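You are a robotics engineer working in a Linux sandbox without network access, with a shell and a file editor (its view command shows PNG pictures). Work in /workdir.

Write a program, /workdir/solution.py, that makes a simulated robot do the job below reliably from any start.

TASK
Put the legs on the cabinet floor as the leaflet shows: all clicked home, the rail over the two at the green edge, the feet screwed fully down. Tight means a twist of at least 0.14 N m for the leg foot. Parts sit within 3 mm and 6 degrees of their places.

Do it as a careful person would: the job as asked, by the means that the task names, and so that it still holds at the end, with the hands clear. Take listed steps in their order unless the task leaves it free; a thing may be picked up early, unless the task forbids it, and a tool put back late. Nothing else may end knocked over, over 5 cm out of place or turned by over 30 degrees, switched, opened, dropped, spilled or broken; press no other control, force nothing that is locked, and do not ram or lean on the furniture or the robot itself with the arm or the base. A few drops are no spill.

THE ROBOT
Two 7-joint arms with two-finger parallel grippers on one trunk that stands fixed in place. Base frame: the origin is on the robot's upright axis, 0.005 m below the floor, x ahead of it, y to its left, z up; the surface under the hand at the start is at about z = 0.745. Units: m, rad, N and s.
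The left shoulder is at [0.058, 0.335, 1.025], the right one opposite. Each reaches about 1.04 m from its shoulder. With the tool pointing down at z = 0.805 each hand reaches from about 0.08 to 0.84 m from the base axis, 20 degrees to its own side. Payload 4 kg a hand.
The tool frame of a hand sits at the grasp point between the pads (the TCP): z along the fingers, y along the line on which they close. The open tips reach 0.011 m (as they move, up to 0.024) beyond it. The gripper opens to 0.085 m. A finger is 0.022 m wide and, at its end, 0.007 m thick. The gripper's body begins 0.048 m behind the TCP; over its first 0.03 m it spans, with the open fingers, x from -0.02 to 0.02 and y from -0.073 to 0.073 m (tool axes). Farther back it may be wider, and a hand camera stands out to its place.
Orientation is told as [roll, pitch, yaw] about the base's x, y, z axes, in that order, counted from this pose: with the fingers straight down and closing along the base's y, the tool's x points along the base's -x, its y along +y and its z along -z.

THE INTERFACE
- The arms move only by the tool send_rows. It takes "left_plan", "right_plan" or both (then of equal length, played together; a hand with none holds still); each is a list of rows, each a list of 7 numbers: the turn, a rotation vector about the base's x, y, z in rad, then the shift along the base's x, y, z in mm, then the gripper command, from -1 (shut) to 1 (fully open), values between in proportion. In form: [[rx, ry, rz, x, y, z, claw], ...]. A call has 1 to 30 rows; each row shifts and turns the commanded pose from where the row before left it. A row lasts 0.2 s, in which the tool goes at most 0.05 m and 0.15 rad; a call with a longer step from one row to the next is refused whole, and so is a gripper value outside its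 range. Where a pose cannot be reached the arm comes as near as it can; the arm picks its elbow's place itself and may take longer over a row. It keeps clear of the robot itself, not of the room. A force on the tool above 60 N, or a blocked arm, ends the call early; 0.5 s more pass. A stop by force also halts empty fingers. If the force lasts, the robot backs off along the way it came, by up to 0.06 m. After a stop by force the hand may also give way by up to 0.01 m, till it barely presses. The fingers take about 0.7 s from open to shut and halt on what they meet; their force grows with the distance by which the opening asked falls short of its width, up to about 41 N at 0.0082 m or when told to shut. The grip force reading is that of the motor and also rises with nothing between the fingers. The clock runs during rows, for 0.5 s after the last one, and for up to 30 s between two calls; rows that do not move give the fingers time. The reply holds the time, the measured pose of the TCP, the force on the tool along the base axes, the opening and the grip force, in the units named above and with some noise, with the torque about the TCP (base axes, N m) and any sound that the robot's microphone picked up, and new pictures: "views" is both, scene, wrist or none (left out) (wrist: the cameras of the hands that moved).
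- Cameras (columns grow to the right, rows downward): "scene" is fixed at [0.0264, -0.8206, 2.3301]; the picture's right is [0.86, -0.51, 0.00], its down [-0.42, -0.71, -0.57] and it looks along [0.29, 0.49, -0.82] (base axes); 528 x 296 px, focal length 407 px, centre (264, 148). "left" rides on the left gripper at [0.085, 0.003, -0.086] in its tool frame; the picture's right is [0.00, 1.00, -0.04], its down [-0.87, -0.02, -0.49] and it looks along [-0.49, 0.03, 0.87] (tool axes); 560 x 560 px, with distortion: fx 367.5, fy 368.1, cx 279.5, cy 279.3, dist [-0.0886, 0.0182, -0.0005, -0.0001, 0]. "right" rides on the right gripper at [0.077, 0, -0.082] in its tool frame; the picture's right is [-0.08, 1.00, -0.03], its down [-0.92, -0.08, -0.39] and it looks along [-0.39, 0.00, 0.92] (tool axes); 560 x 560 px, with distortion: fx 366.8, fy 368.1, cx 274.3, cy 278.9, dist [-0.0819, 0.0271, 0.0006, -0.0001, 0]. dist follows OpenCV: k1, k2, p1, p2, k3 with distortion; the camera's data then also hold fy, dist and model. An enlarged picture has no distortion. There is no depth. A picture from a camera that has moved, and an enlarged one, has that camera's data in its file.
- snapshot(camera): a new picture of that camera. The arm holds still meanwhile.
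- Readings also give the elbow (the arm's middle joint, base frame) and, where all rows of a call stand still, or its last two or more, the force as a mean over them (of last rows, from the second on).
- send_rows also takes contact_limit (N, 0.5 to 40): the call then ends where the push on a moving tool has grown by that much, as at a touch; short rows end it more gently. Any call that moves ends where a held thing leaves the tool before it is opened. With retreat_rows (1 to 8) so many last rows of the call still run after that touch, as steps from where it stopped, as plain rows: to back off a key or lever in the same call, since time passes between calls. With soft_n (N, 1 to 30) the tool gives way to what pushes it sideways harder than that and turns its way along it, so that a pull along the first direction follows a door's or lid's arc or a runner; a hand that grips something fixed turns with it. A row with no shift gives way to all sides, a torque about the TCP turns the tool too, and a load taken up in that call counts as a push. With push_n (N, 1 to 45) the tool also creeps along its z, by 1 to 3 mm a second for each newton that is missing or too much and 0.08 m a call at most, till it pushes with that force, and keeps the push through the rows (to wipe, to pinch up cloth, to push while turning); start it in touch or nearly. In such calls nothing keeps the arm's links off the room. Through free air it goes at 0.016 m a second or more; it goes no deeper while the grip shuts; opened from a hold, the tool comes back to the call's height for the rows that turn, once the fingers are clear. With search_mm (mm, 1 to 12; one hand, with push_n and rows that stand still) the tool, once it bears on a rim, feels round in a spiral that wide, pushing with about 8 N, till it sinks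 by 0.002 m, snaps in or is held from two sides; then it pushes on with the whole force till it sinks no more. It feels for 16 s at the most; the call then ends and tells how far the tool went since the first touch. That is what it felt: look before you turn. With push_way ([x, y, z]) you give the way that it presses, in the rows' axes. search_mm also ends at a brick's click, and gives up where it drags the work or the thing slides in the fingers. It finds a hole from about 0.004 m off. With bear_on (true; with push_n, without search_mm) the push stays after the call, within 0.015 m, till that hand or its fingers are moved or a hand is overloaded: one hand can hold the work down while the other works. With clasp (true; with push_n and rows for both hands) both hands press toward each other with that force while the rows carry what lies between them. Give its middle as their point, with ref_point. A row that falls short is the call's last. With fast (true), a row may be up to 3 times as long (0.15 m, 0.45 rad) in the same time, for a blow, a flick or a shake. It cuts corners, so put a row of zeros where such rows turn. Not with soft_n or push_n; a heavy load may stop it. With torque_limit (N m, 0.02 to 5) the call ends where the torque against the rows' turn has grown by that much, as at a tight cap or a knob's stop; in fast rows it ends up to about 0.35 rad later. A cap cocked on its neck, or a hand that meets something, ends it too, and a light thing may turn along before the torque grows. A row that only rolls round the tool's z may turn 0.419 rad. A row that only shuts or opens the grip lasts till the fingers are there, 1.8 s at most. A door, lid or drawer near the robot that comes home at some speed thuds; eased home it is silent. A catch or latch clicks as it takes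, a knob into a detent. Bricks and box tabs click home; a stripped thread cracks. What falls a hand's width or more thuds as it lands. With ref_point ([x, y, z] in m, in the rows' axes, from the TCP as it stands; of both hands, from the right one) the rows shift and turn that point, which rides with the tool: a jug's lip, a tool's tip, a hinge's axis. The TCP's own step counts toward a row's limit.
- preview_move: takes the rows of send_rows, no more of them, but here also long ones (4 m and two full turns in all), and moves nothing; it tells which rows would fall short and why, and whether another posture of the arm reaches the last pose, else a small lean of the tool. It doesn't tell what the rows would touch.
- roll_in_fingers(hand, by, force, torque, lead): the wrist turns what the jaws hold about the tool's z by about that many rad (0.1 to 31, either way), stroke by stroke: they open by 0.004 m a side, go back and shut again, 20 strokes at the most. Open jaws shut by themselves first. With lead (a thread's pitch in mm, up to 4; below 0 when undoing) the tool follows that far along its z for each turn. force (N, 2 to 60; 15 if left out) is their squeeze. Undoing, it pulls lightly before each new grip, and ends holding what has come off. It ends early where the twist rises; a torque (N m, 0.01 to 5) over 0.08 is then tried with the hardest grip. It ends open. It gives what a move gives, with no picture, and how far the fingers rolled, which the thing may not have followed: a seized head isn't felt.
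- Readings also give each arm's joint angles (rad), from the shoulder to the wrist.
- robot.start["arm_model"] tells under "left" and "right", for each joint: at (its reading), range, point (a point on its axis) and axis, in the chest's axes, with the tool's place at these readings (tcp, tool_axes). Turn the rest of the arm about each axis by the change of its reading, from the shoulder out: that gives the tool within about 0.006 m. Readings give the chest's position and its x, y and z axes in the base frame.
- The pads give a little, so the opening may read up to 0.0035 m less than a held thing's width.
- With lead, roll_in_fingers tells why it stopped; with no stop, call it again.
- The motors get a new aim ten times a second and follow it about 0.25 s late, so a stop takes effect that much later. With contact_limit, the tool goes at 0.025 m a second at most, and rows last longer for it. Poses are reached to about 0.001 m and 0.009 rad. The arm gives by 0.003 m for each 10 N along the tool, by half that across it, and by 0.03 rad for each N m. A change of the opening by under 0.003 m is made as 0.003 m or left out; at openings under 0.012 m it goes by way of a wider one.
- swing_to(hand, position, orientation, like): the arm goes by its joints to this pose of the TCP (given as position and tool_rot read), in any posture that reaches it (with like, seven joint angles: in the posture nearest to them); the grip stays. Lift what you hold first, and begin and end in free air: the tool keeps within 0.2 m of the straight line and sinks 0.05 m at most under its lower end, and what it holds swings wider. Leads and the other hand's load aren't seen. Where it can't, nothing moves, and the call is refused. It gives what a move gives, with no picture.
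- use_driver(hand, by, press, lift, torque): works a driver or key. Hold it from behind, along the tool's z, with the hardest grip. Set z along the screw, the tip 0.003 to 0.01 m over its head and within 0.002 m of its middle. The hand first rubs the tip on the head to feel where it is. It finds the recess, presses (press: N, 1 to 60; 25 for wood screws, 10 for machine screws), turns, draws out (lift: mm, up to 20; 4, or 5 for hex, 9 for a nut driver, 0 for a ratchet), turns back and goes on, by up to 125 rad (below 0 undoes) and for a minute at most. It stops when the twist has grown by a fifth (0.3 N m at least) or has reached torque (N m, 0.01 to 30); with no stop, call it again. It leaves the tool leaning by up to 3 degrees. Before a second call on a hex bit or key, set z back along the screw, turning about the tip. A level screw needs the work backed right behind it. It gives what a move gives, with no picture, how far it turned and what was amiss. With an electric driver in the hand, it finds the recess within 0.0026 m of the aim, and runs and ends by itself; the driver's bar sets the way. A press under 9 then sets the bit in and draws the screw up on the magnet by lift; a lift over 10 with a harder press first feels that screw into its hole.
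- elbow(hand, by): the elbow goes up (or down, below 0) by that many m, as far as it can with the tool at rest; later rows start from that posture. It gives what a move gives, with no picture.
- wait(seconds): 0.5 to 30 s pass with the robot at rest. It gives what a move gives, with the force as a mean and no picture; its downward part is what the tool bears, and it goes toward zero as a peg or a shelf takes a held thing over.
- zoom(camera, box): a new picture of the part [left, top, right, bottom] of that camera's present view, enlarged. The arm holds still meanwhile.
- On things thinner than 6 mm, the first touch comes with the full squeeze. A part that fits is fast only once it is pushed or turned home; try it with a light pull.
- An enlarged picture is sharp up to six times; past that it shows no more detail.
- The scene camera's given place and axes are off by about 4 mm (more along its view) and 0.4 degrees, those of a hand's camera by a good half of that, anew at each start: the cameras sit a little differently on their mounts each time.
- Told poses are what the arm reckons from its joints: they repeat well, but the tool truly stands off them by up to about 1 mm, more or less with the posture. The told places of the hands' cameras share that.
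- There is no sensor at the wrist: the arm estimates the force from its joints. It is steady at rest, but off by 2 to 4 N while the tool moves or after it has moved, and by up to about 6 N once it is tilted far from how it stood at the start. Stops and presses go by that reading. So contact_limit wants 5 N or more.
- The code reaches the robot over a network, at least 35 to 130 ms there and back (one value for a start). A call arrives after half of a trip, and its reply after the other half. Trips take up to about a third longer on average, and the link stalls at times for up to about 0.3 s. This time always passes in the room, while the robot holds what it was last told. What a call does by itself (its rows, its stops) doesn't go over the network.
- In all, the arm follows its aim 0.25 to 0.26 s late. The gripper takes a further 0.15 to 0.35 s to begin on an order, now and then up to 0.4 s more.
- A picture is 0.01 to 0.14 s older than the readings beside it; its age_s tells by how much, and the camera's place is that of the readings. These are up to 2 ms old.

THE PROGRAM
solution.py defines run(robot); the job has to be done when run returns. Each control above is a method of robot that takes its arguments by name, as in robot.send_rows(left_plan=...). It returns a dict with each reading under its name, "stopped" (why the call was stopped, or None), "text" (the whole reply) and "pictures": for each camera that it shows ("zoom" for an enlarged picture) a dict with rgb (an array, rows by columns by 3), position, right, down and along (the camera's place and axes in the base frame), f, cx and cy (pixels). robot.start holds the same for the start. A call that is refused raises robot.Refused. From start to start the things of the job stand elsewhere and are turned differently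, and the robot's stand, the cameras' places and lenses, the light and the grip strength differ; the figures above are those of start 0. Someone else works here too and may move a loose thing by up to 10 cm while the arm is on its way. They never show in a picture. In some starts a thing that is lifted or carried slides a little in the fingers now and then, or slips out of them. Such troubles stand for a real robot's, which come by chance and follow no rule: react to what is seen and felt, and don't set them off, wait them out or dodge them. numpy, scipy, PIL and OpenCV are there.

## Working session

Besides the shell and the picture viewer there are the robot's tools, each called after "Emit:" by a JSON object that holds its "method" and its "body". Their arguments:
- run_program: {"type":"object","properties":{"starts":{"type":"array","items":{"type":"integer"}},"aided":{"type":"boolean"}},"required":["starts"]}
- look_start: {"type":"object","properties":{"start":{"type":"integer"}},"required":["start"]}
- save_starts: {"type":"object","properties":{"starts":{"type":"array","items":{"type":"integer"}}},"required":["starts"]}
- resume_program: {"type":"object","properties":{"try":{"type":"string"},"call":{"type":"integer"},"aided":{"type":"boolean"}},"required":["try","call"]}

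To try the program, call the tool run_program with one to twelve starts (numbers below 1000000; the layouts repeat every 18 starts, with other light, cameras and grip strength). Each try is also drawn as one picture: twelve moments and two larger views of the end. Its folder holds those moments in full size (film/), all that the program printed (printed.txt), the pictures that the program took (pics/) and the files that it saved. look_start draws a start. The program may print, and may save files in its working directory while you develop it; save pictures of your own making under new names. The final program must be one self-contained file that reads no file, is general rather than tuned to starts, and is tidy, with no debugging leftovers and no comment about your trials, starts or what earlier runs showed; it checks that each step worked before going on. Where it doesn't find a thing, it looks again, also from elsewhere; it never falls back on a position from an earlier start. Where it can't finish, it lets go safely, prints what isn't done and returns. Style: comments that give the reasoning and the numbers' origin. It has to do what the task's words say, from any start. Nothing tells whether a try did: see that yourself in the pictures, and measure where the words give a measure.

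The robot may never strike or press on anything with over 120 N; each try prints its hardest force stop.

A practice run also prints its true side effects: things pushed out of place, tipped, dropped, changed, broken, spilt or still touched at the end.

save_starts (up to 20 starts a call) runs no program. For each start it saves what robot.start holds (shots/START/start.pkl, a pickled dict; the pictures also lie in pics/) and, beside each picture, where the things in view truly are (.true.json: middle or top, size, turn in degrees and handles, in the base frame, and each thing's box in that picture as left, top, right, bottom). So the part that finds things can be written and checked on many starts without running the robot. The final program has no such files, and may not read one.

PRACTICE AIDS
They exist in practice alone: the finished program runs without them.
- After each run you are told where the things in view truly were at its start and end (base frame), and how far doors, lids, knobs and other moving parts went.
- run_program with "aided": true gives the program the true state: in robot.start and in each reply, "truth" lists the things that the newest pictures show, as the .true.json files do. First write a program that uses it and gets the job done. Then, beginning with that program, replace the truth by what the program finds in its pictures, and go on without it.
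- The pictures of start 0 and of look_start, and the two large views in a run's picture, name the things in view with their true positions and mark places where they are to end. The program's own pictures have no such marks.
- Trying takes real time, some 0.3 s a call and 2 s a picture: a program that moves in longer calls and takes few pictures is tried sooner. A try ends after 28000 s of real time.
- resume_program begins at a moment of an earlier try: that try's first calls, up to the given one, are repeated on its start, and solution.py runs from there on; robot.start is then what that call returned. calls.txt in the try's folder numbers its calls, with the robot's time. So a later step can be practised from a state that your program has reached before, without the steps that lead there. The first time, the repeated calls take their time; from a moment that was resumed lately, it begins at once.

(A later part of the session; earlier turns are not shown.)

```bash
cd /workdir && cat src/60_job.py
```

```text
# ---------------------------------------------------------------- the job

TABLE_MIDDLE = np.array([0.56, 0.0, 0.76])  # where to look first: mid reach, on the table
HIGH = 0.97  # a hand at this height passes over all but the leaflet
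# N; enough to start a part into its site, too little to shift it in the fingers.
NUDGE = {"holder": 30, "leg": 10, "rail": 10, "foot": 10}
PUSH = 45  # N; the most that a push fit takes
TIGHT = 0.14 + 0.2  # N m; what is asked, and the error of the torque reading
MOST_MISHAPS, MOST_IN_A_ROW = 30, 8


class Job:
    def __init__(self, robot):
        self.link = Link(robot)
        self.hands = [Hand(self.link, name) for name in ("left", "right")]
        self.bench = self.planner = None
        self.proven = set()  # sites that have passed the last check

    # Moving about

    def park(self, hand):
        """Out of the other arm's way, off the table's front corner."""
        place = (0.36, hand.side * 0.52, 1.08)
        rest = tool_pose(place, hand.bearing(place) + np.pi)
        if apart(hand.pose(), rest) > 0.01:
            way = self.planner and self.planner.way(hand, hand.pose(), rest, hand.gap())
            if way:
                hand.follow(way)
            elif hand.pose()[2, 3] < HIGH:
                hand.follow(hand.route(hand.pose(), rest, HIGH, False)[0], contact_limit=15)
            hand.swing(rest)

    def take_turn(self, hand):
        for other in self.hands:
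            if other is not hand:
                self.park(other)

    def travel(self, hand, goal):
        self.take_turn(hand)
        way = self.planner.way(hand, hand.pose(), goal, hand.gap(), hand.load)
        if way is None and hand.load is None:
            self.park(hand)
            way = self.planner.way(hand, hand.pose(), goal, hand.gap())
        if way is None:
            raise Mishap(f"the {hand.name} hand finds no clear way")
        hand.move(*way)

    def look_from(self, hand, tool):
        self.take_turn(hand)
        hand.move(*itertools.chain(*hand.route(hand.pose(), tool, HIGH, False)))
        return hand.look()

    # Looking round

    def panel_views(self, hand, middle):
        """Views of the panel from five sides: (distance, turn, outward lean)."""
        outward = unit((middle - hand.shoulder) * (1, 1, 0))
        return [self.look_from(hand, hand.viewpoint(middle, distance, turn, outward * lean))
                for distance, turn, lean in ((0.38, -2.4, 0), (0.38, -1.2, 0.4), (0.33, 0, 0),
                                             (0.38, 1.2, -0.4), (0.38, 2.4, 0))]

    def side_views(self, hand, middle, offset):
        """Six overlapping views of the table on a hand's side of the panel."""
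        targets = [np.array([x + offset, middle[1] + hand.side * (y - abs(offset)), middle[2]])
                   for x, y in ((0.45, 0.3), (0.65, 0.3), (0.85, 0.3),
                                (0.85, 0.52), (0.65, 0.52), (0.45, 0.52))]
        return [self.look_from(hand, hand.viewpoint(target, 0.41)) for target in targets]

    def first_sight(self):
        hand = self.hands[0]
        for x, y in ((0, 0), (0, 0.17), (0, -0.17), (0.12, 0), (-0.1, 0), (0, 0.34), (0, -0.3)):
            view = self.look_from(hand, hand.viewpoint(TABLE_MIDDLE + (x, y, 0), 0.45))
            found = match_hole_pattern(view, TABLE_MIDDLE[2])
            if found:
                return found
        raise Mishap("the panel is not to be seen")

    def feel_height(self, hand, point):
        """The height at which the shut fingertips touch the panel at a point. Cameras
        that point down can't tell their own offset along the tool from this height."""
        tool = tool_pose(point + UP * tip_reach(0), hand.bearing(point) + np.pi)
        self.take_turn(hand)
        hand.set_gap(0)
        hand.move(*itertools.chain(*hand.route(hand.pose(), rise(0.012) @ tool, HIGH, False)))
        touched = hand.follow([rise(z) @ tool for z in np.arange(0.011, -0.012, -MM)],
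                              contact_limit=TOUCH)
        height = hand.pose()[2, 3] - tip_reach(0)
        note("feel", hand.name, height, point[2], hand.read("contact_force"))
        hand.move(hand.leaned(rise(0.15) @ tool, hand.full_stretch - 0.015))
        hand.set_gap(FULL_GAP)
        if not touched:
            raise Mishap("the panel is not where it was seen")
        return height

    def get_bearings(self):
        for hand in self.hands:
            self.park(hand)
        panel, scale = self.first_sight()
        views, close_views = [], []
        for hand in self.hands:
            views += self.panel_views(hand, panel[:3, 3])
            panel, scale, _ = calibrate(views, panel, scale, height_doubt=1)
            # A second distance tells the kit's scale from the camera's offset along its view.
            close_views += [self.look_from(hand, hand.viewpoint(site, 0.21))
                            for site in apply(panel, HOLES.reshape(4, 4, 3).mean(1) * scale)]
        panel[2, 3] = np.mean([self.feel_height(hand, panel[:3, 3]) for hand in self.hands[::-1]])
        panel, scale, corrections = calibrate(views + close_views, panel, scale, 0.1 * MM)
        note("panel", panel[:3, 3], rotvec_of(panel)[2] / DEG, scale, [c[:3, 3] / MM for c in corrections.values()])
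        for hand in self.hands:
            hand.correction = corrections[hand.name]
        for view in views:
            view.correct(corrections[view.hand_name])
        self.bench = Bench(panel, scale, views)
        self.planner = Planner(self.bench, self.hands)
        self.survey(views)

    def survey(self, panel_views=(), attempt=0):
        """Find everything anew; each further attempt looks from a little elsewhere."""
        bench, views = self.bench, list(panel_views)
        for hand in self.hands:
            if not panel_views:
                views += self.panel_views(hand, bench.panel.pose[:3, 3])
            views += self.side_views(hand, bench.panel.pose[:3, 3], (0, 0.05, -0.05)[attempt % 3])
        note_views("survey", views, bench)
        if not panel_views:
            bench.find_panel(views)
        bench.find_leaflet(views)
        bench.find_placed(views)
        bench.find_parts(views)
        note_parts(bench)

    # Taking and leaving

    def hover(self, plan):
        """Bring the open hand before a part, and look at it."""
        hand = plan.hand
        self.travel(hand, hand.leaned(plan.start @ rise(-HOVER), hand.full_stretch,
                                      plan.part.middle()))
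        return hand.look()

    def reach(self, hand, tool, grip, kind):
        """Bring the fingers from before a part to its two sides."""
        hand.set_gap(grip.opening)
        way = [hand.leaned(tool @ rise(-back), hand.full_stretch, tool[:3, 3])
               for back in (HOVER - 0.01, 0.03, 0)]
        stopped = hand.follow(way, contact_limit=TOUCH + 3)
        note("grasp", stopped, (hand.pose() - tool)[:3, 3] / MM)
        if apart(hand.pose(), tool) > 4 * MM:
            raise Mishap(f"the fingers met something on their way to the {kind}")
        hand.settle(way[-1])

    def shut(self, hand, grip, kind):
        hand.set_gap(0)
        note("gap", hand.gap(), grip.width, hand.read("contact_force"))
        if not -6 * MM < hand.gap() - grip.width < 3 * MM:  # the pads give by up to 3.5 mm
            raise Mishap(f"the fingers missed the {kind}")

    def let_go(self, hand):
        """Open the fingers, draw them back, and open them fully."""
        hand.load = None
        hand.set_gap(hand.gap() + 2 * EASY.play)
        tool = hand.pose()
        hand.follow([hand.leaned(tool @ rise(-back), hand.full_stretch, tool[:3, 3])
                     for back in (0.01, 0.03, HOVER)])
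        hand.set_gap(FULL_GAP)

    def look_at_load(self, hand, view):
        """See how the part sits in the fingers. Most likely as it did before; else it
        has slid down or turned between the pads, but stays centred between them."""
        tool, held = hand.pose(), hand.held()
        pads = tool @ rise(tip_reach(hand.gap()) - EASY.depth)
        firm = [0.7 * MM, 0.7 * MM, 0.5 * MM, 0.3 * DEG, 0.3 * DEG, 1 * DEG]
        slid = [3 * MM, 0.7 * MM, 3 * MM, 1 * DEG, 5 * DEG, 3 * DEG]
        guesses = [(held.at(rise(-slide) @ pads @ pitch(turn * DEG) @ inv(pads) @ held.pose), slid)
                   for slide in (0, 6 * MM, 12 * MM) for turn in (0, -7, 7, -14, 14)]
        share, seen = best_fit(view, [(held, firm)] + guesses, pads, margin=0.1)
        note_load(hand, view, held, seen, share, pads, firm, slid)
        if share < FOUND:
            raise Mishap(f"the {held.kind} does not sit right in the fingers")
        hand.load = seen.at(inv(tool) @ seen.pose)

    def aim(self, hand, goal):
        """The tool pose that brings the load to a goal; a round part may be at any turn."""
        held = hand.held().pose
        if goal.kind in ROUND:
            motion = (frame(goal.pose[:3, 3], shortest_turn(held[:3, 2], goal.pose[:3, 2]))
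                      @ frame(-held[:3, 3]))
        else:
            motion = goal.pose @ inv(held)
        return motion @ hand.pose()

    def lower(self, hand, goal, entry):
        """Lower the load from over its goal till it rests. Returns how far it is short."""
        tool = self.aim(hand, goal)
        first, *rest = (hand.leaned(rise(lift) @ tool, hand.full_stretch, goal.pose[:3, 3] + UP * lift)
                        for lift in np.linspace(entry + 6 * MM, -4 * MM, 4))
        hand.move(rise(0.015) @ first, first)
        hand.settle(first)
        stopped = hand.follow(rest, contact_limit=TOUCH)
        short = hand.held().pose[2, 3] - goal.pose[2, 3]
        note("lower", bool(stopped), short / MM, (hand.pose() - tool)[:2, 3] / MM, hand.read("contact_force"), self.link.sounds)
        return short

    def set_down(self, hand):
        """After a mishap: put the load on a free spot, else on what is under it."""
        held = hand.held()
        grip = self.planner.grip(ZONES[held.kind][0])._replace(pose=inv(hand.load.pose))
        plans = self.planner.resting_plans([Plan(0, hand, held, grip, hand.pose())], SNUG)
        plan = next(filter(self.planner.can_carry, sorted(plans, key=cost_of)), None)
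        if plan:
            self.travel(hand, self.planner.before_goal(plan))
        hand.follow([rise(self.bench.table - hand.held().lowest()) @ hand.pose()],
                    contact_limit=TOUCH)

    # The steps

    def bring(self, kind):
        """Bring a part to its site, or a step nearer to it."""
        plan = self.planner.next_plan(kind)
        hand, part, bench = plan.hand, plan.part, self.bench
        note("PLAN", self.link.readings["time"], hand.name, kind, part.middle(), "slant", plan.grip.slant / DEG, "to", plan.site or plan.goal.middle(), "cost", plan.cost)
        motion = bench.look_again(self.hover(plan), part)
        part.pose = motion @ part.pose
        if apart(motion @ plan.start, plan.start) > 5 * MM or norm(rotvec_of(motion)) > 5 * DEG:
            return  # it has moved, so the plan is made again
        self.reach(hand, motion @ plan.start, plan.grip, kind)
        self.shut(hand, plan.grip, kind)
        hand.load = part.at(inv(hand.pose()) @ motion @ plan.start @ inv(plan.grip.pose))
        bench.loose.remove(part)
        self.link.sounds.clear()
        self.travel(hand, self.planner.before_goal(plan))
        if plan.site:
            self.insert(plan)
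        else:
            self.look_at_load(hand, hand.look())
            self.lower(hand, plan.goal, 5 * MM)
            self.let_go(hand)
            bench.loose.append(plan.goal)

    def enter(self, plan):
        """One try at putting the load into its site. Returns whether it went in."""
        hand, kind, bench = plan.hand, plan.part.kind, self.bench
        entry = ENTRY[kind] * bench.scale * MM
        view = hand.look()
        self.look_at_load(hand, view)
        note_picture("site", view, [bench.panel, *bench.mounted()])
        bench.track_panel([view.without([hand.held()])])
        goal = bench.seat(kind, plan.site)
        goal.pose = goal.pose @ spin(np.pi * (goal.pose[:3, 0] @ plan.goal.pose[:3, 0] < 0))

        def is_in():
            note("short", (hand.held().pose[2, 3] - goal.pose[2, 3]) / MM)
            return hand.held().pose[2, 3] - goal.pose[2, 3] < SUNK[kind] * bench.scale * MM

        self.lower(hand, goal, entry)
        if not is_in():  # on a chamfer, it slides in by itself
            hand.push(NUDGE[kind], soft_n=SOFT)
            hand.ease_off(1)
        if not is_in():  # on the rim, it has to be felt in
            hand.push(NUDGE[kind], search_mm=5)
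            hand.ease_off(1)
        if is_in():
            return True
        hand.move(hand.leaned(rise(0.02) @ hand.pose(), hand.full_stretch),
                  self.planner.before_goal(plan))
        return False

    def insert(self, plan):
        """Put the load into its site, and press it home if the grip is fit for that."""
        hand, kind = plan.hand, plan.part.kind
        if not any(self.enter(plan) for _ in range(3)):
            raise Mishap(f"the {kind} does not go into its place")
        self.bench.placed.add((kind, plan.site))
        if kind in ("holder", "leg") and abs(plan.grip.slant) < MOST_SLANT["holder"]:
            self.press(hand)
            self.leave(hand, kind, plan.site)
        else:
            self.let_go(hand)

    def press(self, hand):
        """Push down till a click is heard; without one, end with 8 N to spare."""
        for _ in range(3):
            hand.push(PUSH, soft_n=SOFT)
            if any("snap" in sound or "click" in sound for sound in self.link.sounds):
                hand.ease_off(1)
                return
        hand.ease_off(8)

    def screw(self, hand):
        """Turn a foot down, two to four turns, till it has stopped the hand twice."""
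        stops = 0
        for _ in range(4):
            reply = self.link.call("roll_in_fingers", hand=hand.name, by=31, torque=TIGHT,
                                   lead=THREAD_PITCH * self.bench.scale)
            note("screw", reply["stopped"], reply.get("fingers rolled"), hand.pose()[:3, 3], hand.read("torque"), self.link.sounds)
            stops += "torque asked" in (reply["stopped"] or "")
            if stops == 2:
                return
        raise Mishap("the foot has not come tight")

    def leave(self, hand, kind, site):
        """Let go of a part that felt or sounded fast, and look whether it is down."""
        self.let_go(hand)
        hand.follow([hand.leaned(hand.pose() @ frame((0.03, 0, 0)), hand.full_stretch - 0.01)])
        self.check(hand.look(), kind, site)

    def check(self, view, kind, site):
        lift = self.bench.look_at_site(view, kind, site)[2]
        if lift > 3.5 * MM:
            raise Mishap(f"the {kind} stands {lift / MM:.0f} mm over its seat")
        self.bench.fast.add((kind, site))

    def finish(self, kind, site):
        """Grip a part that sits at its site from straight above, and make it fast. A
        hand that leans by 2 degrees as it turns a foot levers the holder out."""
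        seat = self.bench.seat(kind, site)
        plan = self.planner.top_grip(seat)
        hand = plan.hand
        note("FINISH", self.link.readings["time"], hand.name, kind, site)
        if kind == "rail":
            self.travel(hand, hand.viewpoint(seat.middle(), 0.33))
            self.check(hand.look(), kind, site)
            return
        shift = self.bench.look_at_site(self.hover(plan), kind, site)
        shift += self.bench.seat(kind, site).middle() - seat.middle()
        self.reach(hand, frame(shift) @ plan.start, plan.grip, kind)
        if kind == "foot":
            self.screw(hand)
        else:
            self.link.sounds.clear()
            self.shut(hand, plan.grip, kind)
            self.press(hand)
        self.leave(hand, kind, site)

    def prove(self, site):
        """Press on a finished leg's foot, which sets all under it home again should
        the later work have stirred it, and feel whether its height is right."""
        plan = self.planner.top_grip(self.bench.seat("foot", site))
        hand = plan.hand
        self.bench.fast.remove(("foot", site))
        shift = self.bench.look_at_site(self.hover(plan), "foot", site)
        foot = self.bench.seat("foot", site)
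        tool = plan.start.copy()
        tool[:3, 3] = np.append((foot.middle() + shift)[:2], foot.highest() + tip_reach(0))
        hand.set_gap(0)
        hand.follow([hand.leaned(rise(z) @ tool, hand.full_stretch) for z in (0.03, 0.01, -0.005)],
                    contact_limit=TOUCH)
        before = hand.pose()[2, 3] - tool[2, 3]
        self.link.sounds.clear()
        self.press(hand)
        lift = hand.pose()[2, 3] - tool[2, 3]
        note("PROVE", hand.name, site, before / MM, lift / MM)
        self.let_go(hand)
        if abs(lift) > 3 * MM:
            raise Mishap(f"a foot stands {lift / MM:.0f} mm off its height")
        self.bench.fast.add(("foot", site))
        self.proven.add(site)

    def undone(self):
        steps = [(kind, site) for kind in ORDER for site in PLACES[kind]
                 if self.bench is None or (kind, site) not in self.bench.fast]
        return steps + [("last check", site) for site in SITES if site not in self.proven]

    def step(self):
        kind, site = self.undone()[0]
        waiting = self.bench.placed - self.bench.fast
        if waiting:
            self.finish(*min(waiting))
        elif kind in ORDER:
            self.bring(kind)
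        else:
            self.prove(site)

    def clear_hands(self):
        for hand in self.hands:
            if hand.load is not None and hand.gap() > 5 * MM:
                try:
                    self.set_down(hand)
                except Mishap as mishap:
                    print(f"While setting a part down: {mishap}.")
            if hand.claw < 1:
                self.let_go(hand)
        for hand in self.hands:
            self.park(hand)

    def work(self):
        mishaps, in_a_row, upset = 0, 0, False
        for _ in range(150):
            left = len(self.undone())
            if not left or mishaps >= MOST_MISHAPS or in_a_row >= MOST_IN_A_ROW:
                break
            try:
                if upset:
                    self.clear_hands()
                if self.bench is None:
                    self.get_bearings()
                elif upset:
                    self.survey(attempt=in_a_row - 1)
                upset = False
                self.planner.whim = 0.5 * max(in_a_row - 1, 0)
                self.step()
                note_state(self)
            except Mishap as mishap:
                print(f"Looking again, because {mishap}.")
                mishaps, in_a_row, upset = mishaps + 1, in_a_row + 1, True
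            if len(self.undone()) < left:
                in_a_row = 0
        self.clear_hands()


def run(robot):
    job = Job(robot)
    job.work()
    for kind, (x, y) in job.undone():
        print(f"Not done: the {kind} at ({x}, {y}) mm from the panel's middle.")
    if not job.undone():
        print("All parts are home and the feet are tight.")
```

```bash
cd /workdir && cat src/00_head.py src/10_shapes.py
```

```text
"""Put four legs on a cabinet floor: holders, legs, plinth rail, feet.

The order is the leaflet's. The panel's sixteen holes calibrate both hand
cameras and give the size of the kit; all parts are then found by fitting
their known outlines to hand camera pictures. Each part is looked at before
it is taken, again in the fingers, and is checked when it is in place. After
a mishap the table is surveyed anew and the step is done again.

Poses are 4 x 4 matrices in the base frame. Units: m, rad, N.
"""
import copy
import itertools
from collections import namedtuple

import cv2
import numpy as np
from numpy.linalg import inv, norm
from scipy.optimize import least_squares
from scipy.spatial.transform import Rotation

MM = 0.001
DEG = np.pi / 180
UP = np.array([0.0, 0.0, 1.0])
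DOWNWARD = np.diag([-1.0, 1.0, -1.0, 1.0])  # the tool at roll = pitch = yaw = 0


class Mishap(Exception):
    """A step did not go as planned; the caller looks again and retries."""


# ------------------------------------------------------------------ poses

def frame(position=(0, 0, 0), rotvec=(0, 0, 0)):
    pose = np.eye(4)
    pose[:3, :3] = cv2.Rodrigues(np.asarray(rotvec, float))[0]
    pose[:3, 3] = position
    return pose


def spin(angle):
    return frame(rotvec=UP * angle)


def pitch(angle):
    return frame(rotvec=(0, angle, 0))


def rise(height):
    return frame(UP * height)


def apply(pose, points):
    return np.asarray(points) @ pose[:3, :3].T + pose[:3, 3]


def about(point, rotvec):
    """The motion that turns about a point."""
    return frame(point, rotvec) @ frame(-np.asarray(point))


def rotvec_of(pose):
    return Rotation.from_matrix(pose[:3, :3]).as_rotvec()


def unit(vectors):
    return vectors / (norm(vectors, axis=-1, keepdims=True) + 1e-12)


def dot(a, b):
    return (a * b).sum(-1)


def angle_between(a, b):
    return np.arccos(np.clip(dot(a, b), -1, 1))


def shortest_turn(a, b):
    """The rotation vector that takes direction a to direction b."""
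    return unit(np.cross(a, b)) * angle_between(a, b)


def wrap(angle):
    return (angle + np.pi) % (2 * np.pi) - np.pi


def apart(a, b):
    return norm(a[:3, 3] - b[:3, 3])


def ramp(values, zero, one):
    return np.clip((values - zero) / (one - zero), 0, 1)


def turns(step, whole=360):
    """Angles round the circle, step and whole in degrees."""
    return np.arange(0, whole, step) * DEG


def level_grid(half_x, half_y, step):
    """Level offsets on a grid, as an array of rows x columns x 3."""
    xs, ys = (np.arange(-round(half / step), round(half / step) + 1) * step
              for half in (half_x, half_y))
    x, y = np.meshgrid(xs, ys, indexing="ij")
    return np.stack([x, y, 0 * x], axis=-1)


# ----------------------------------------------------------------- shapes
# The kit's measures are in mm for a panel of the size on its label, 368 x 284,
# and come from close-up pictures. All parts of a kit share one scale factor.
# A part's z is its axis, from its lowest point, as it stands when mounted.
# The panel's origin is the middle of its top; y points away from the green edge.

PANEL_HALF, PANEL_THICKNESS, MAT_THICKNESS = (184, 142), 16, 3
SITES = [(-125, -90), (125, -90), (-125, 90), (125, 90)]  # green edge first
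PEGS = [(-26, -20), (26, -20), (-26, 20), (26, 20)]
HOLES = np.array([(x + dx, y + dy, 0) for x, y in SITES for dx, dy in PEGS]) * MM
# Height of each part's origin over the panel when it is home: the pegs are 9
# long, the socket's floor 5 thick, the leg's collar at 62, its shoulder at 85.
SEAT = {"holder": -9, "leg": 5, "rail": 5 + 62, "foot": 5 + 85}
# How far over its seat a part first meets what it goes into or onto.
ENTRY = {"holder": 9, "leg": 20, "rail": 105 - 62, "foot": 105 - 85}
# A part is in its site when it is no higher than this over its seat: a holder's
# tapered pegs bind at 4 to 6, a leg slides to 2, a foot meets the thread at 5 to 9.
SUNK = {"holder": 6, "leg": 7, "rail": 5, "foot": 12}
THREAD_PITCH = 2.5


class Piece:
    """A convex piece: its vertices, and a box or cylinder round them."""

    def __init__(self, vertices, is_round=False):
        self.vertices, self.is_round = np.asarray(vertices, float), is_round
        low, high = self.vertices.min(0), self.vertices.max(0)
        self.middle, self.half = (low + high) / 2, (high - low) / 2

    def distance(self, points):
        offset = points - self.middle
        out = np.abs(offset) - self.half
        if self.is_round:
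            radial = np.hypot(offset[:, 0], offset[:, 1]) - self.half[0]
            out = np.column_stack([radial, out[:, 2]])
        return norm(np.maximum(out, 0), axis=1) + np.minimum(out.max(1), 0)


# solids: what it is made of; dark: those that show as one dark silhouette;
# faces: flat outlines that show from above (from its +z) whatever lies behind.
Shape = namedtuple("Shape", "solids dark faces")


def make_shapes(scale):
    def box(half_x, half_y, low, high):
        corners = itertools.product((-half_x, half_x), (-half_y, half_y), {low, high})
        return Piece(np.array(list(corners)) * scale * MM)

    def lathe(*profile, at=(0, 0), sides=40):
        angles = np.arange(sides) * 2 * np.pi / sides
        points = [(at[0] + r * np.cos(a), at[1] + r * np.sin(a), z)
                  for r, z in profile for a in angles]
        return Piece(np.array(points) * scale * MM, is_round=True)

    # The plate's edges are rounded, so it shows a little under 70 x 56 x 5.
    holder = [box(34.8, 27.8, 10.3, 13.2), lathe((21.7, 14), (21.7, 34))]
    holder += [lathe((2, 0), (3.5, 2), (3.5, 10), at=peg, sides=10) for peg in PEGS]
    leg = [lathe((15, 0), (16.5, 1.5), (16.5, 83.5), (15, 85)),
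           lathe((16.5, 54), (20.8, 59), (20.8, 62)), lathe((11.7, 85), (11.7, 102), (9, 105))]
    foot = [lathe((16.5, 0), (16.5, 22)), lathe((27.25, 23), (27.25, 34))]
    rail_holes = [lathe((18, 9), at=(x, 0)) for x in (-125, 125)]
    return {
        "holder": Shape(holder, holder, [lathe((21.7, 34)), lathe((18.7, 34))]),
        "leg": Shape(leg, leg, []),
        "foot": Shape(foot, foot, []),
        "rail": Shape([box(160, 26, 0, 9), box(75, 7, 9, 21)], [],
                      [box(159.5, 25.8, 9, 9)] + rail_holes),
        "panel": Shape([box(*PANEL_HALF, -PANEL_THICKNESS, 0)], [], [box(*PANEL_HALF, 0, 0)]),
        "panel top": Shape([box(PANEL_HALF[0] - 5, PANEL_HALF[1] - 5, 0, 0)], [], []),
        "holes": Shape([], [], [lathe((3.5, 0), at=peg, sides=16) for peg in PEGS]),
    }


def leaflet_shape(scale):
    """An A3 sheet, y up its face from the lower edge, with the stand behind it."""
    corners = np.array(list(itertools.product((-0.21, 0.21), (0, 0.305), (0, -0.17)))) * scale
    return Shape([Piece(corners)], [], [Piece(corners[::2])])


class Thing:
    def __init__(self, kind, shape, pose):
        self.kind, self.shape, self.pose = kind, shape, pose

    def at(self, pose):
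        return Thing(self.kind, self.shape, pose)

    def vertices(self):
        return apply(self.pose, np.vstack([p.vertices for p in self.shape.solids]))

    def middle(self):
        own = np.vstack([p.vertices for p in self.shape.solids])
        return apply(self.pose, (own.min(0) + own.max(0)) / 2)

    def balls(self):
        """Points (x, y, z, 0), 2 cm apart at most, that stand for it."""
        spans = [[np.linspace(m - h, m + h, int(h / 0.01) + 2) for m, h in zip(p.middle, p.half)]
                 for p in self.shape.solids]
        points = [point for span in spans for point in itertools.product(*span)]
        return np.pad(apply(self.pose, points), ((0, 0), (0, 1)))

    def lowest(self):
        return self.vertices()[:, 2].min()

    def highest(self):
        return self.vertices()[:, 2].max()

    def set_on(self, spot):
        """The thing, shifted so that it rests with its middle over this spot."""
        return self.at(frame(spot - np.append(self.middle()[:2], self.lowest())) @ self.pose)

    def tilt(self):
        return angle_between(self.pose[:3, 2], UP)

    def distance(self, points):
        own = (points.reshape(-1, 3) - self.pose[:3, 3]) @ self.pose[:3, :3]
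        result = Piece(np.vstack([p.vertices for p in self.shape.solids])).distance(own)
        near = result < 0.05  # farther off, the box round it all is exact enough
        if near.any():
            result[near] = np.min([piece.distance(own[near]) for piece in self.shape.solids], axis=0)
        return result.reshape(points.shape[:-1])


# The gripper, in tool axes.
FULL_GAP, PAD_HALF = 0.085, 0.011


def tip_reach(gap):
    """How far the tips stand beyond the TCP. The fingers swing on links of
    57 mm, which gives the data sheet's 11 mm when open and 24 mm at most."""
    return 0.024 - 0.057 + np.sqrt(0.057 ** 2 - (gap / 2 - 0.0063) ** 2)


def gripper_hulls(gap):
    """Convex vertex sets that cover the gripper in its own camera's picture."""
    y, z = gap / 2, tip_reach(gap)
    finger = [(PAD_HALF, y, z), (PAD_HALF, y + 0.007, z), (0.008, y + 0.014, z - 0.012),
              (PAD_HALF, y, z - 0.04), (PAD_HALF, y + 0.018, z - 0.04)]
    links = [(0.018, y - 0.002, z - 0.042), (0.018, y + 0.034, z - 0.042),
             (0.018, 0.073, -0.09), (0.018, 0.004, -0.09)]
    palm = [(0.02, 0, -0.048), (0.02, 0.04, -0.048), (0.035, 0, -0.08), (0.035, 0.04, -0.08)]
    return [np.vstack([np.array(hull) * (flip, side, 1) for flip in (-1, 1)])
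            for hull in (finger, links, palm) for side in (-1, 1)]


def gripper_balls(gap, width=None):
    """Balls (x, y, z, radius) that cover the hand as it shuts from gap to width."""
    y, z = gap / 2, tip_reach(gap if width is None else width)
    half = [(x, y + 0.0035, z - back, 0.004) for x in (-0.0075, 0, 0.0075)
            for back in (0.0035, 0.011)]
    half += [(x, y + r, z - back, r) for x in (-0.004, 0.004)
             for back, r in ((0.02, 0.008), (0.031, 0.009), (0.043, 0.011))]
    half += [(0, y + 0.018, z - 0.06, 0.019), (0, y, z - 0.063, 0.021),
             (0, 0.055, -0.065, 0.02), (0, 0.052, -0.088, 0.022),
             (0.068, 0.032, -0.143, 0.028)]  # the last: the wrist's sensor bar
    balls = [(x, side * y, z, r) for x, y, z, r in half for side in (-1, 1)]
    balls += [(0.088, 0, -0.098, 0.03), (0.06, 0, -0.11, 0.018),  # camera and bracket
              (-0.046, 0, -0.09, 0.027), (-0.046, 0, -0.112, 0.027)]  # cable box
    balls += [(0, 0, -0.095, 0.044)]
    balls += [(0, 0, -back, 0.054) for back in np.arange(0.14, 0.33, 0.035)]  # wrist
    return np.array(balls)
```

```bash
cd /workdir && cat src/20_vision.py
```

```text
# ----------------------------------------------------------------- vision

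def sample(image, pixels):
    """Image values at an array of pixel places (a x b x 2), 0 outside."""
    return cv2.remap(image, pixels.astype(np.float32), None, cv2.INTER_LINEAR)


class View:
    """One picture of a hand's camera, with the hand's state at that time."""

    def __init__(self, picture, hand_name, tool, gap, correction):
        self.hand_name, self.tool, self.gap = hand_name, tool, gap
        self.rgb = np.asarray(picture["rgb"], np.uint8)
        self.told = frame(picture["position"])
        self.told[:3, :3] = np.column_stack([picture[k] for k in ("right", "down", "along")])
        self.focal = np.array([picture["f"], picture.get("fy", picture["f"])])
        self.centre = np.array([picture["cx"], picture["cy"]])
        self.dist = np.array(picture.get("dist", np.zeros(5)), float)
        self.tones = {}
        self.correct(correction)

    def correct(self, correction):
        """Set the camera's true pose, and mask what the gripper hides."""
        self.pose = self.told @ correction
        self.eye = self.pose[:3, 3]
        clear = np.pad(np.ones(np.array(self.rgb.shape[:2]) - 2, np.uint8), 1)
        for hull in gripper_hulls(self.gap):
            pixels = self.project(apply(self.tool, hull)).astype(np.int32)
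            cv2.fillConvexPoly(clear, cv2.convexHull(pixels), 0)
        self.clear = cv2.erode(clear, np.ones((7, 7), np.uint8))

    def project(self, points, pose=None):
        pose = self.pose if pose is None else pose
        local = (points - pose[:3, 3]) @ pose[:3, :3]
        depth = np.maximum(local[..., 2], 0.005)
        x, y = local[..., 0] / depth, local[..., 1] / depth
        k1, k2, p1, p2, k3 = self.dist
        r = np.minimum(x * x + y * y, 2.5)  # the polynomial holds only in the picture
        gain = 1 + r * (k1 + r * (k2 + r * k3))
        bent = [x * gain + 2 * p1 * x * y + p2 * (r + 2 * x * x),
                y * gain + 2 * p2 * x * y + p1 * (r + 2 * y * y)]
        return np.stack(bent, axis=-1) * self.focal + self.centre

    def on_plane(self, pixels, height):
        """Where the rays through these pixels meet a level plane."""
        bent = ((pixels - self.centre) / self.focal).reshape(-1, 1, 2)
        flat = cv2.undistortPoints(bent, np.eye(3), self.dist)[:, 0]
        rays = np.column_stack([flat, np.ones(len(flat))]) @ self.pose[:3, :3].T
        return self.eye + rays * (height - self.eye[2]) / np.minimum(rays[:, 2:], -0.05)

    def shows(self, points):
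        return sample(self.clear, self.project(points)[None])[0] > 0

    def colour(self, points):
        """The median colour at those of the points that show."""
        pixels = self.project(points[self.shows(points)])
        return np.median(sample(self.rgb, pixels[None])[0] if len(pixels) else self.rgb[0], axis=0)

    def cover(self, things):
        """The mask of the pixels that these things take up, and two more all round."""
        mask = np.zeros_like(self.clear)
        for thing in things:
            for piece in thing.shape.solids:
                rim, _ = Cone(self, thing, piece).points(5 * MM)
                cv2.fillPoly(mask, [self.project(rim).astype(np.int32)], 1)
        return cv2.dilate(mask, np.ones((5, 5), np.uint8)) > 0

    def without(self, things):
        other = copy.copy(self)
        other.clear = self.clear * ~self.cover(things)
        return other

    def sort_tones(self, wood, grey, hidden):
        """Make maps of what is "dark" plastic and of what is "pale", each with a
        mask that leaves out the gripper and the hidden pixels.

        The wood's colour in this very picture cancels exposure and colour cast.
        Grey things are bluer than the wood by the measure grey; shadows are not."""
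        ratio = (cv2.GaussianBlur(self.rgb.astype(np.float32), (0, 0), 0.8) + 3) / (wood + 3)
        red, greyness = ratio[..., 0], np.log(ratio[..., 2] / ratio[..., 0]) / grey
        dark = np.maximum(ramp(red, 0.5, 0.33), ramp(red, 0.9, 0.75) * ramp(greyness, 0.35, 0.7))
        burnt_out = ramp(self.rgb[..., 2].astype(float), 235, 250)
        pale = np.maximum(ramp(red, 0.5, 0.7) * ramp(greyness, 0.3, 0.55), burnt_out)
        self.tones = {name: (np.dstack([tone, self.clear * ~hidden]) * 255).astype(np.uint8)
                      for name, tone in (("dark", dark), ("pale", pale))}


class Cone:
    """The rays from a camera that graze a convex piece."""

    def __init__(self, view, thing, piece):
        vertices = apply(thing.pose, piece.vertices)
        local = (vertices - view.eye) @ view.pose[:3, :3]
        flat = (local[:, :2] / np.maximum(local[:, 2:], 0.005)).astype(np.float32)
        self.eye = view.eye
        self.corners = vertices[cv2.convexHull(flat, returnPoints=False)[:, 0]]
        self.sides = np.roll(self.corners, -1, axis=0) - self.corners
        self.normals = unit(np.cross(self.sides, self.corners - self.eye))

    def points(self, spacing):
        """Evenly spaced points of the outline, and their outward normals."""
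        lengths = norm(np.cross(self.sides, unit(self.corners - self.eye)), axis=1) + 1e-9
        ends = np.cumsum(lengths)
        count = max(3, int(ends[-1] / spacing))
        along = (np.arange(count) + 0.5) * ends[-1] / count
        i = np.searchsorted(ends, along)
        share = 1 - (ends[i] - along) / lengths[i]
        return self.corners[i] + self.sides[i] * share[:, None], self.normals[i]

    def holds(self, points, margin):
        return ((points - self.eye) @ self.normals.T).max(1) < margin


def outline(view, layers, spacing, most_faces=None):
    """The edges that things should show: points, outward normals, and whether
    the inside is dark. layers holds lists of things, the nearest list first.
    The dark pieces of a layer merge into one silhouette."""
    found, nearer = [(np.zeros((0, 3)), np.zeros((0, 3)), np.zeros(0, bool))], []
    for things in layers:
        dark = [Cone(view, t, p) for t in things for p in t.shape.dark]
        faces = [Cone(view, t, p) for t in things for p in t.shape.faces[:most_faces]
                 if unit(view.eye - t.pose[:3, 3]) @ t.pose[:3, 2] > 0.3]
        for cone in dark + faces:
            points, normals = cone.points(spacing)
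            is_dark = cone in dark
            keep = np.ones(len(points), bool)
            for other in nearer:
                keep &= ~other.holds(points, 1.5 * MM)
            for other in dark if is_dark else []:
                if other is not cone:
                    keep &= ~other.holds(points + normals * 0.5 * MM, 0)
            found.append((points[keep], normals[keep], np.full(keep.sum(), is_dark)))
        if things is not layers[-1]:
            nearer += [Cone(view, t, p) for t in things for p in t.shape.solids]
    return [np.concatenate(column) for column in zip(*found)]


def find_edges(view, layers, reach):
    """Search across each expected edge, up to reach either way. Returns the
    points, normals, offsets found (nan for none) and the size of a pixel there."""
    points, normals, dark = outline(view, layers, 2 * MM)
    if len(points):
        shown = view.shows(points + normals * MM) & view.shows(points - normals * MM)
        points, normals, dark = points[shown], normals[shown], dark[shown]
    if not len(points):
        return points, normals, np.zeros(0), np.zeros(0)
    pixel = (points - view.eye) @ view.pose[:3, 2] / view.focal[0]
    span = max(reach / np.median(pixel), 2.5)
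    steps = np.arange(-int(2 * span) - 3, int(2 * span) + 4) / 2
    offsets = pixel[:, None] * steps
    places = view.project(points[:, None] + normals[:, None] * offsets[..., None])
    # The root evens out the grain, and weighs edges in shade like those in light.
    values = sample(cv2.GaussianBlur(np.sqrt(view.rgb, dtype=np.float32), (0, 0), 0.8), places)
    change = values[:, 4:] - values[:, :-4]
    strength = norm(change, axis=2) * sample(view.clear, places)[:, 2:-2]
    strength[dark[:, None] & (change[..., 0] < 0)] *= 0.3  # seldom is the ground darker
    before, here, after = strength[:, :-2], strength[:, 1:-1], strength[:, 2:]
    peaks = (here >= before) & (here > after) & (here > 0.45)  # well over the grain
    merit = peaks * np.sqrt(here) * np.exp(-0.5 * (steps[3:-3] / span) ** 2)
    best = np.arange(len(points)), merit.argmax(1)
    bend = np.minimum(before[best] - 2 * here[best] + after[best], -1e-6)
    found = (steps[3:-3][best[1]] + 0.25 * (before[best] - after[best]) / bend) * pixel
    return points, normals, np.where(merit[best] > 0, found, np.nan), pixel


def fit_edges(views, layers, axes, spread, reach):
    """Move things as one body till their edges lie on those in the pictures.

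    spread: how far they may be off along and about the axes of the pose axes.
    Returns the motion, and the share of the expected edges that was found."""
    spread, state, motion, share = np.asarray(spread, float), np.zeros(6), np.eye(4), 0.0
    for shrink in (1, 0.7, 0.5, 0.3, 0.2, 0.1, 0.05):
        moved = [[t.at(motion @ t.pose) for t in things] for things in layers]
        edges = [find_edges(view, moved, reach * shrink) for view in views]
        points, normals, offsets, pixel = (np.concatenate(c) for c in zip(*edges))
        seen = ~np.isnan(offsets)
        if seen.sum() < 15:
            return motion, 0.0
        points, normals, offsets, pixel = points[seen], normals[seen], offsets[seen], pixel[seen]
        local, normals = apply(inv(axes), points) - state[:3], normals @ axes[:3, :3]
        slopes = np.hstack([normals, np.cross(local, normals)]) * spread
        tolerance = np.maximum(np.maximum(pixel, 0.5 * MM), reach * shrink / 2)
        step = np.zeros(6)
        for _ in range(5):
            # Neighbouring points share their errors, so each counts as good to 1 mm.
            weights = 1 / (1 + ((offsets - slopes @ step) / tolerance) ** 2) ** 2 / MM ** 2
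            step = np.linalg.solve((slopes.T * weights) @ slopes + np.eye(6),
                                   (slopes.T * weights) @ offsets - state / (spread + 1e-12))
        state += step * spread
        motion = axes @ frame(state[:3], state[3:]) @ inv(axes)
        share = (np.abs(offsets - slopes @ step) < 1.5 * tolerance).sum() / len(seen)
    return motion, share


def best_fit(view, guesses, axes, margin=0.03):
    """Fit a thing from one (guess, spread) after another, till its edges show well;
    a later guess has to do better by the margin. Returns (share, thing)."""
    best = -1, None
    for guess, spread in guesses:
        motion, share = fit_edges([view], [[guess]], axes, spread, max(spread[:3]) + 1.5 * MM)
        if share > best[0] + margin:
            best = share, guess.at(motion @ guess.pose)
        if best[0] > 0.8:
            break
    return best


def chart(views, grid, tone):
    """The mean tone at each point of a grid; one view alone counts for less."""
    tones, masks = np.moveaxis([sample(v.tones[tone], v.project(grid)) / 255 for v in views], -1, 0)
    return (tones * masks).sum(0) / np.maximum(masks.sum(0), 1.5)


def match_outline(views, candidates, band, shifts=np.zeros((1, 3))):
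    """For each candidate, the shift at which its tone lies a band's width inside
    its outline and not outside. Returns (score up to 1, the shifted thing) for
    each, the best first."""
    ranked = []
    for thing in candidates:
        tone = "dark" if thing.shape.dark else "pale"
        total, count, most = np.zeros(len(shifts)), np.zeros(len(shifts)), 1
        for view in views:
            points, normals, _ = outline(view, [[thing]], 1.5 * band, int(tone == "pale"))
            if not len(points):
                continue
            inside, outside = (
                sample(view.tones[tone], view.project(points + normals * d + shifts[:, None]))
                for d in (-band, band))
            known = np.minimum(inside[..., 1], outside[..., 1]) / 255
            total += (known * (inside[..., 0].astype(float) - outside[..., 0])).sum(1) / 255
            count += known.sum(1)
            most = max(most, len(points))
        scores = total / np.maximum(count, 0.8 * most)  # a scrap of outline proves little
        best = scores.argmax()
        ranked.append((scores[best], thing.at(frame(shifts[best]) @ thing.pose)))
    return sorted(ranked, key=lambda entry: -entry[0])


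def dark_spots(view):
    """The middles (pixels) of small, compact, dark spots on a pale ground."""
    grey = cv2.GaussianBlur(view.rgb.mean(2, dtype=np.float32), (0, 0), 0.7)
    ground = cv2.morphologyEx(grey, cv2.MORPH_CLOSE, np.ones((21, 21), np.uint8))
    depth = 1 - grey / np.maximum(ground, 1)
    count, labels, stats, _ = cv2.connectedComponentsWithStats((depth > 0.33).astype(np.uint8))
    spots = []
    for i in range(1, count):
        x, y, width, height, area = stats[i]
        if not (6 <= area <= 300 and area > 0.5 * width * height and min(x, y) > 2):
            continue
        window = np.s_[y - 2:y + height + 2, x - 2:x + width + 2]
        if view.clear[window].all() and ground[window].min() > 70:
            near = cv2.dilate((labels[window] == i).astype(np.uint8), np.ones((3, 3), np.uint8))
            # Clipped, so that the shading inside a hole does not pull its middle aside.
            m = cv2.moments(np.clip((depth[window] - 0.15) / 0.35, 0, 1) * near)
            spots.append((x - 2 + m["m10"] / m["m00"], y - 2 + m["m01"] / m["m00"]))
    return np.array(spots).reshape(-1, 2)


def match_hole_pattern(view, height):
    """The panel's pose (up to a half turn) and scale from one picture, or None.

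    Each pair of spots is tried as two neighbouring holes. Places in the plane
    are complex numbers here, so that one factor both turns and scales."""
    pixels = dark_spots(view)
    if len(pixels) < 11:
        return None
    spots = view.on_plane(pixels, height)[:, :2] @ (1, 1j)
    holes = HOLES[:, :2] @ (1, 1j)
    best, most = None, 10  # more than two sites' worth of holes
    for a, b in itertools.combinations(spots, 2):
        first_guess = (b - a) / (holes[1] - holes[0])
        if not 0.8 < abs(first_guess) < 1.2:
            continue
        for hole in holes[::2]:
            factor, origin = first_guess, a - first_guess * hole
            for tolerance in (10 * MM, 4 * MM):
                gaps = np.abs(spots[:, None] - (origin + factor * holes))
                hit = gaps.min(0) < tolerance
                if hit.sum() < 7:
                    break
                factor, origin = np.polyfit(holes[hit], spots[gaps.argmin(0)[hit]], 1)
            if hit.sum() > most:
                most = hit.sum()
                best = frame((origin.real, origin.imag, height), UP * np.angle(factor)), abs(factor)
    return best


def calibrate(views, panel, scale, height_doubt):
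    """Adjust the panel's pose, the kit's scale and both cameras' seats to the
    holes seen in all views. Returns the pose, the scale and {hand: correction}."""
    names = sorted({view.hand_name for view in views})
    spots = [dark_spots(view) for view in views]
    # From the robot's data: a camera sits some 3 mm and 0.25 degrees off, and
    # the tool stands up to 1 mm off its told place, anew in each posture.
    spread = np.concatenate([[1, 1, height_doubt, 1, 1],
                             np.tile([3 * MM] * 3 + [0.25 * DEG] * 3, len(names)),
                             np.full(3 * len(views), 0.4 * MM)])

    def unpack(state):
        seats = state[5:5 + 6 * len(names)].reshape(-1, 2, 3)
        return (panel @ frame(state[:3], UP * state[3]), scale + state[4],
                {name: frame(*seat) for name, seat in zip(names, seats)})

    def expected(state):
        pose, size, seats = unpack(state)
        slips = state[5 + 6 * len(names):].reshape(-1, 3)
        return [view.project(apply(pose, HOLES * size) + slip, view.told @ seats[view.hand_name])
                for view, slip in zip(views, slips)]

    def misfit(state, pairs):
        errors = [(at[hit] - seen).ravel() for at, (hit, seen) in zip(expected(state), pairs)]
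        return np.concatenate([np.concatenate(errors) / 0.3, state / spread])  # 0.3 px a hole

    state = np.zeros(len(spread))
    for tolerance in (18, 6, 1.5):  # px; the first is half the way to the next hole
        pairs = []
        for at, seen in zip(expected(state), spots):
            seen = np.vstack([seen, (1e6, 1e6)])
            gaps = norm(seen[:, None] - at, axis=2)
            hit = gaps.min(0) < tolerance
            pairs.append((hit, seen[gaps.argmin(0)[hit]]))
        state = least_squares(misfit, state, args=(pairs,), loss="soft_l1", f_scale=2,
                              x_scale=MM).x
    if sum(hit.sum() for hit, _ in pairs) < 5 * len(views):
        raise Mishap("the panel's holes do not agree between the pictures")
    return unpack(state)
```

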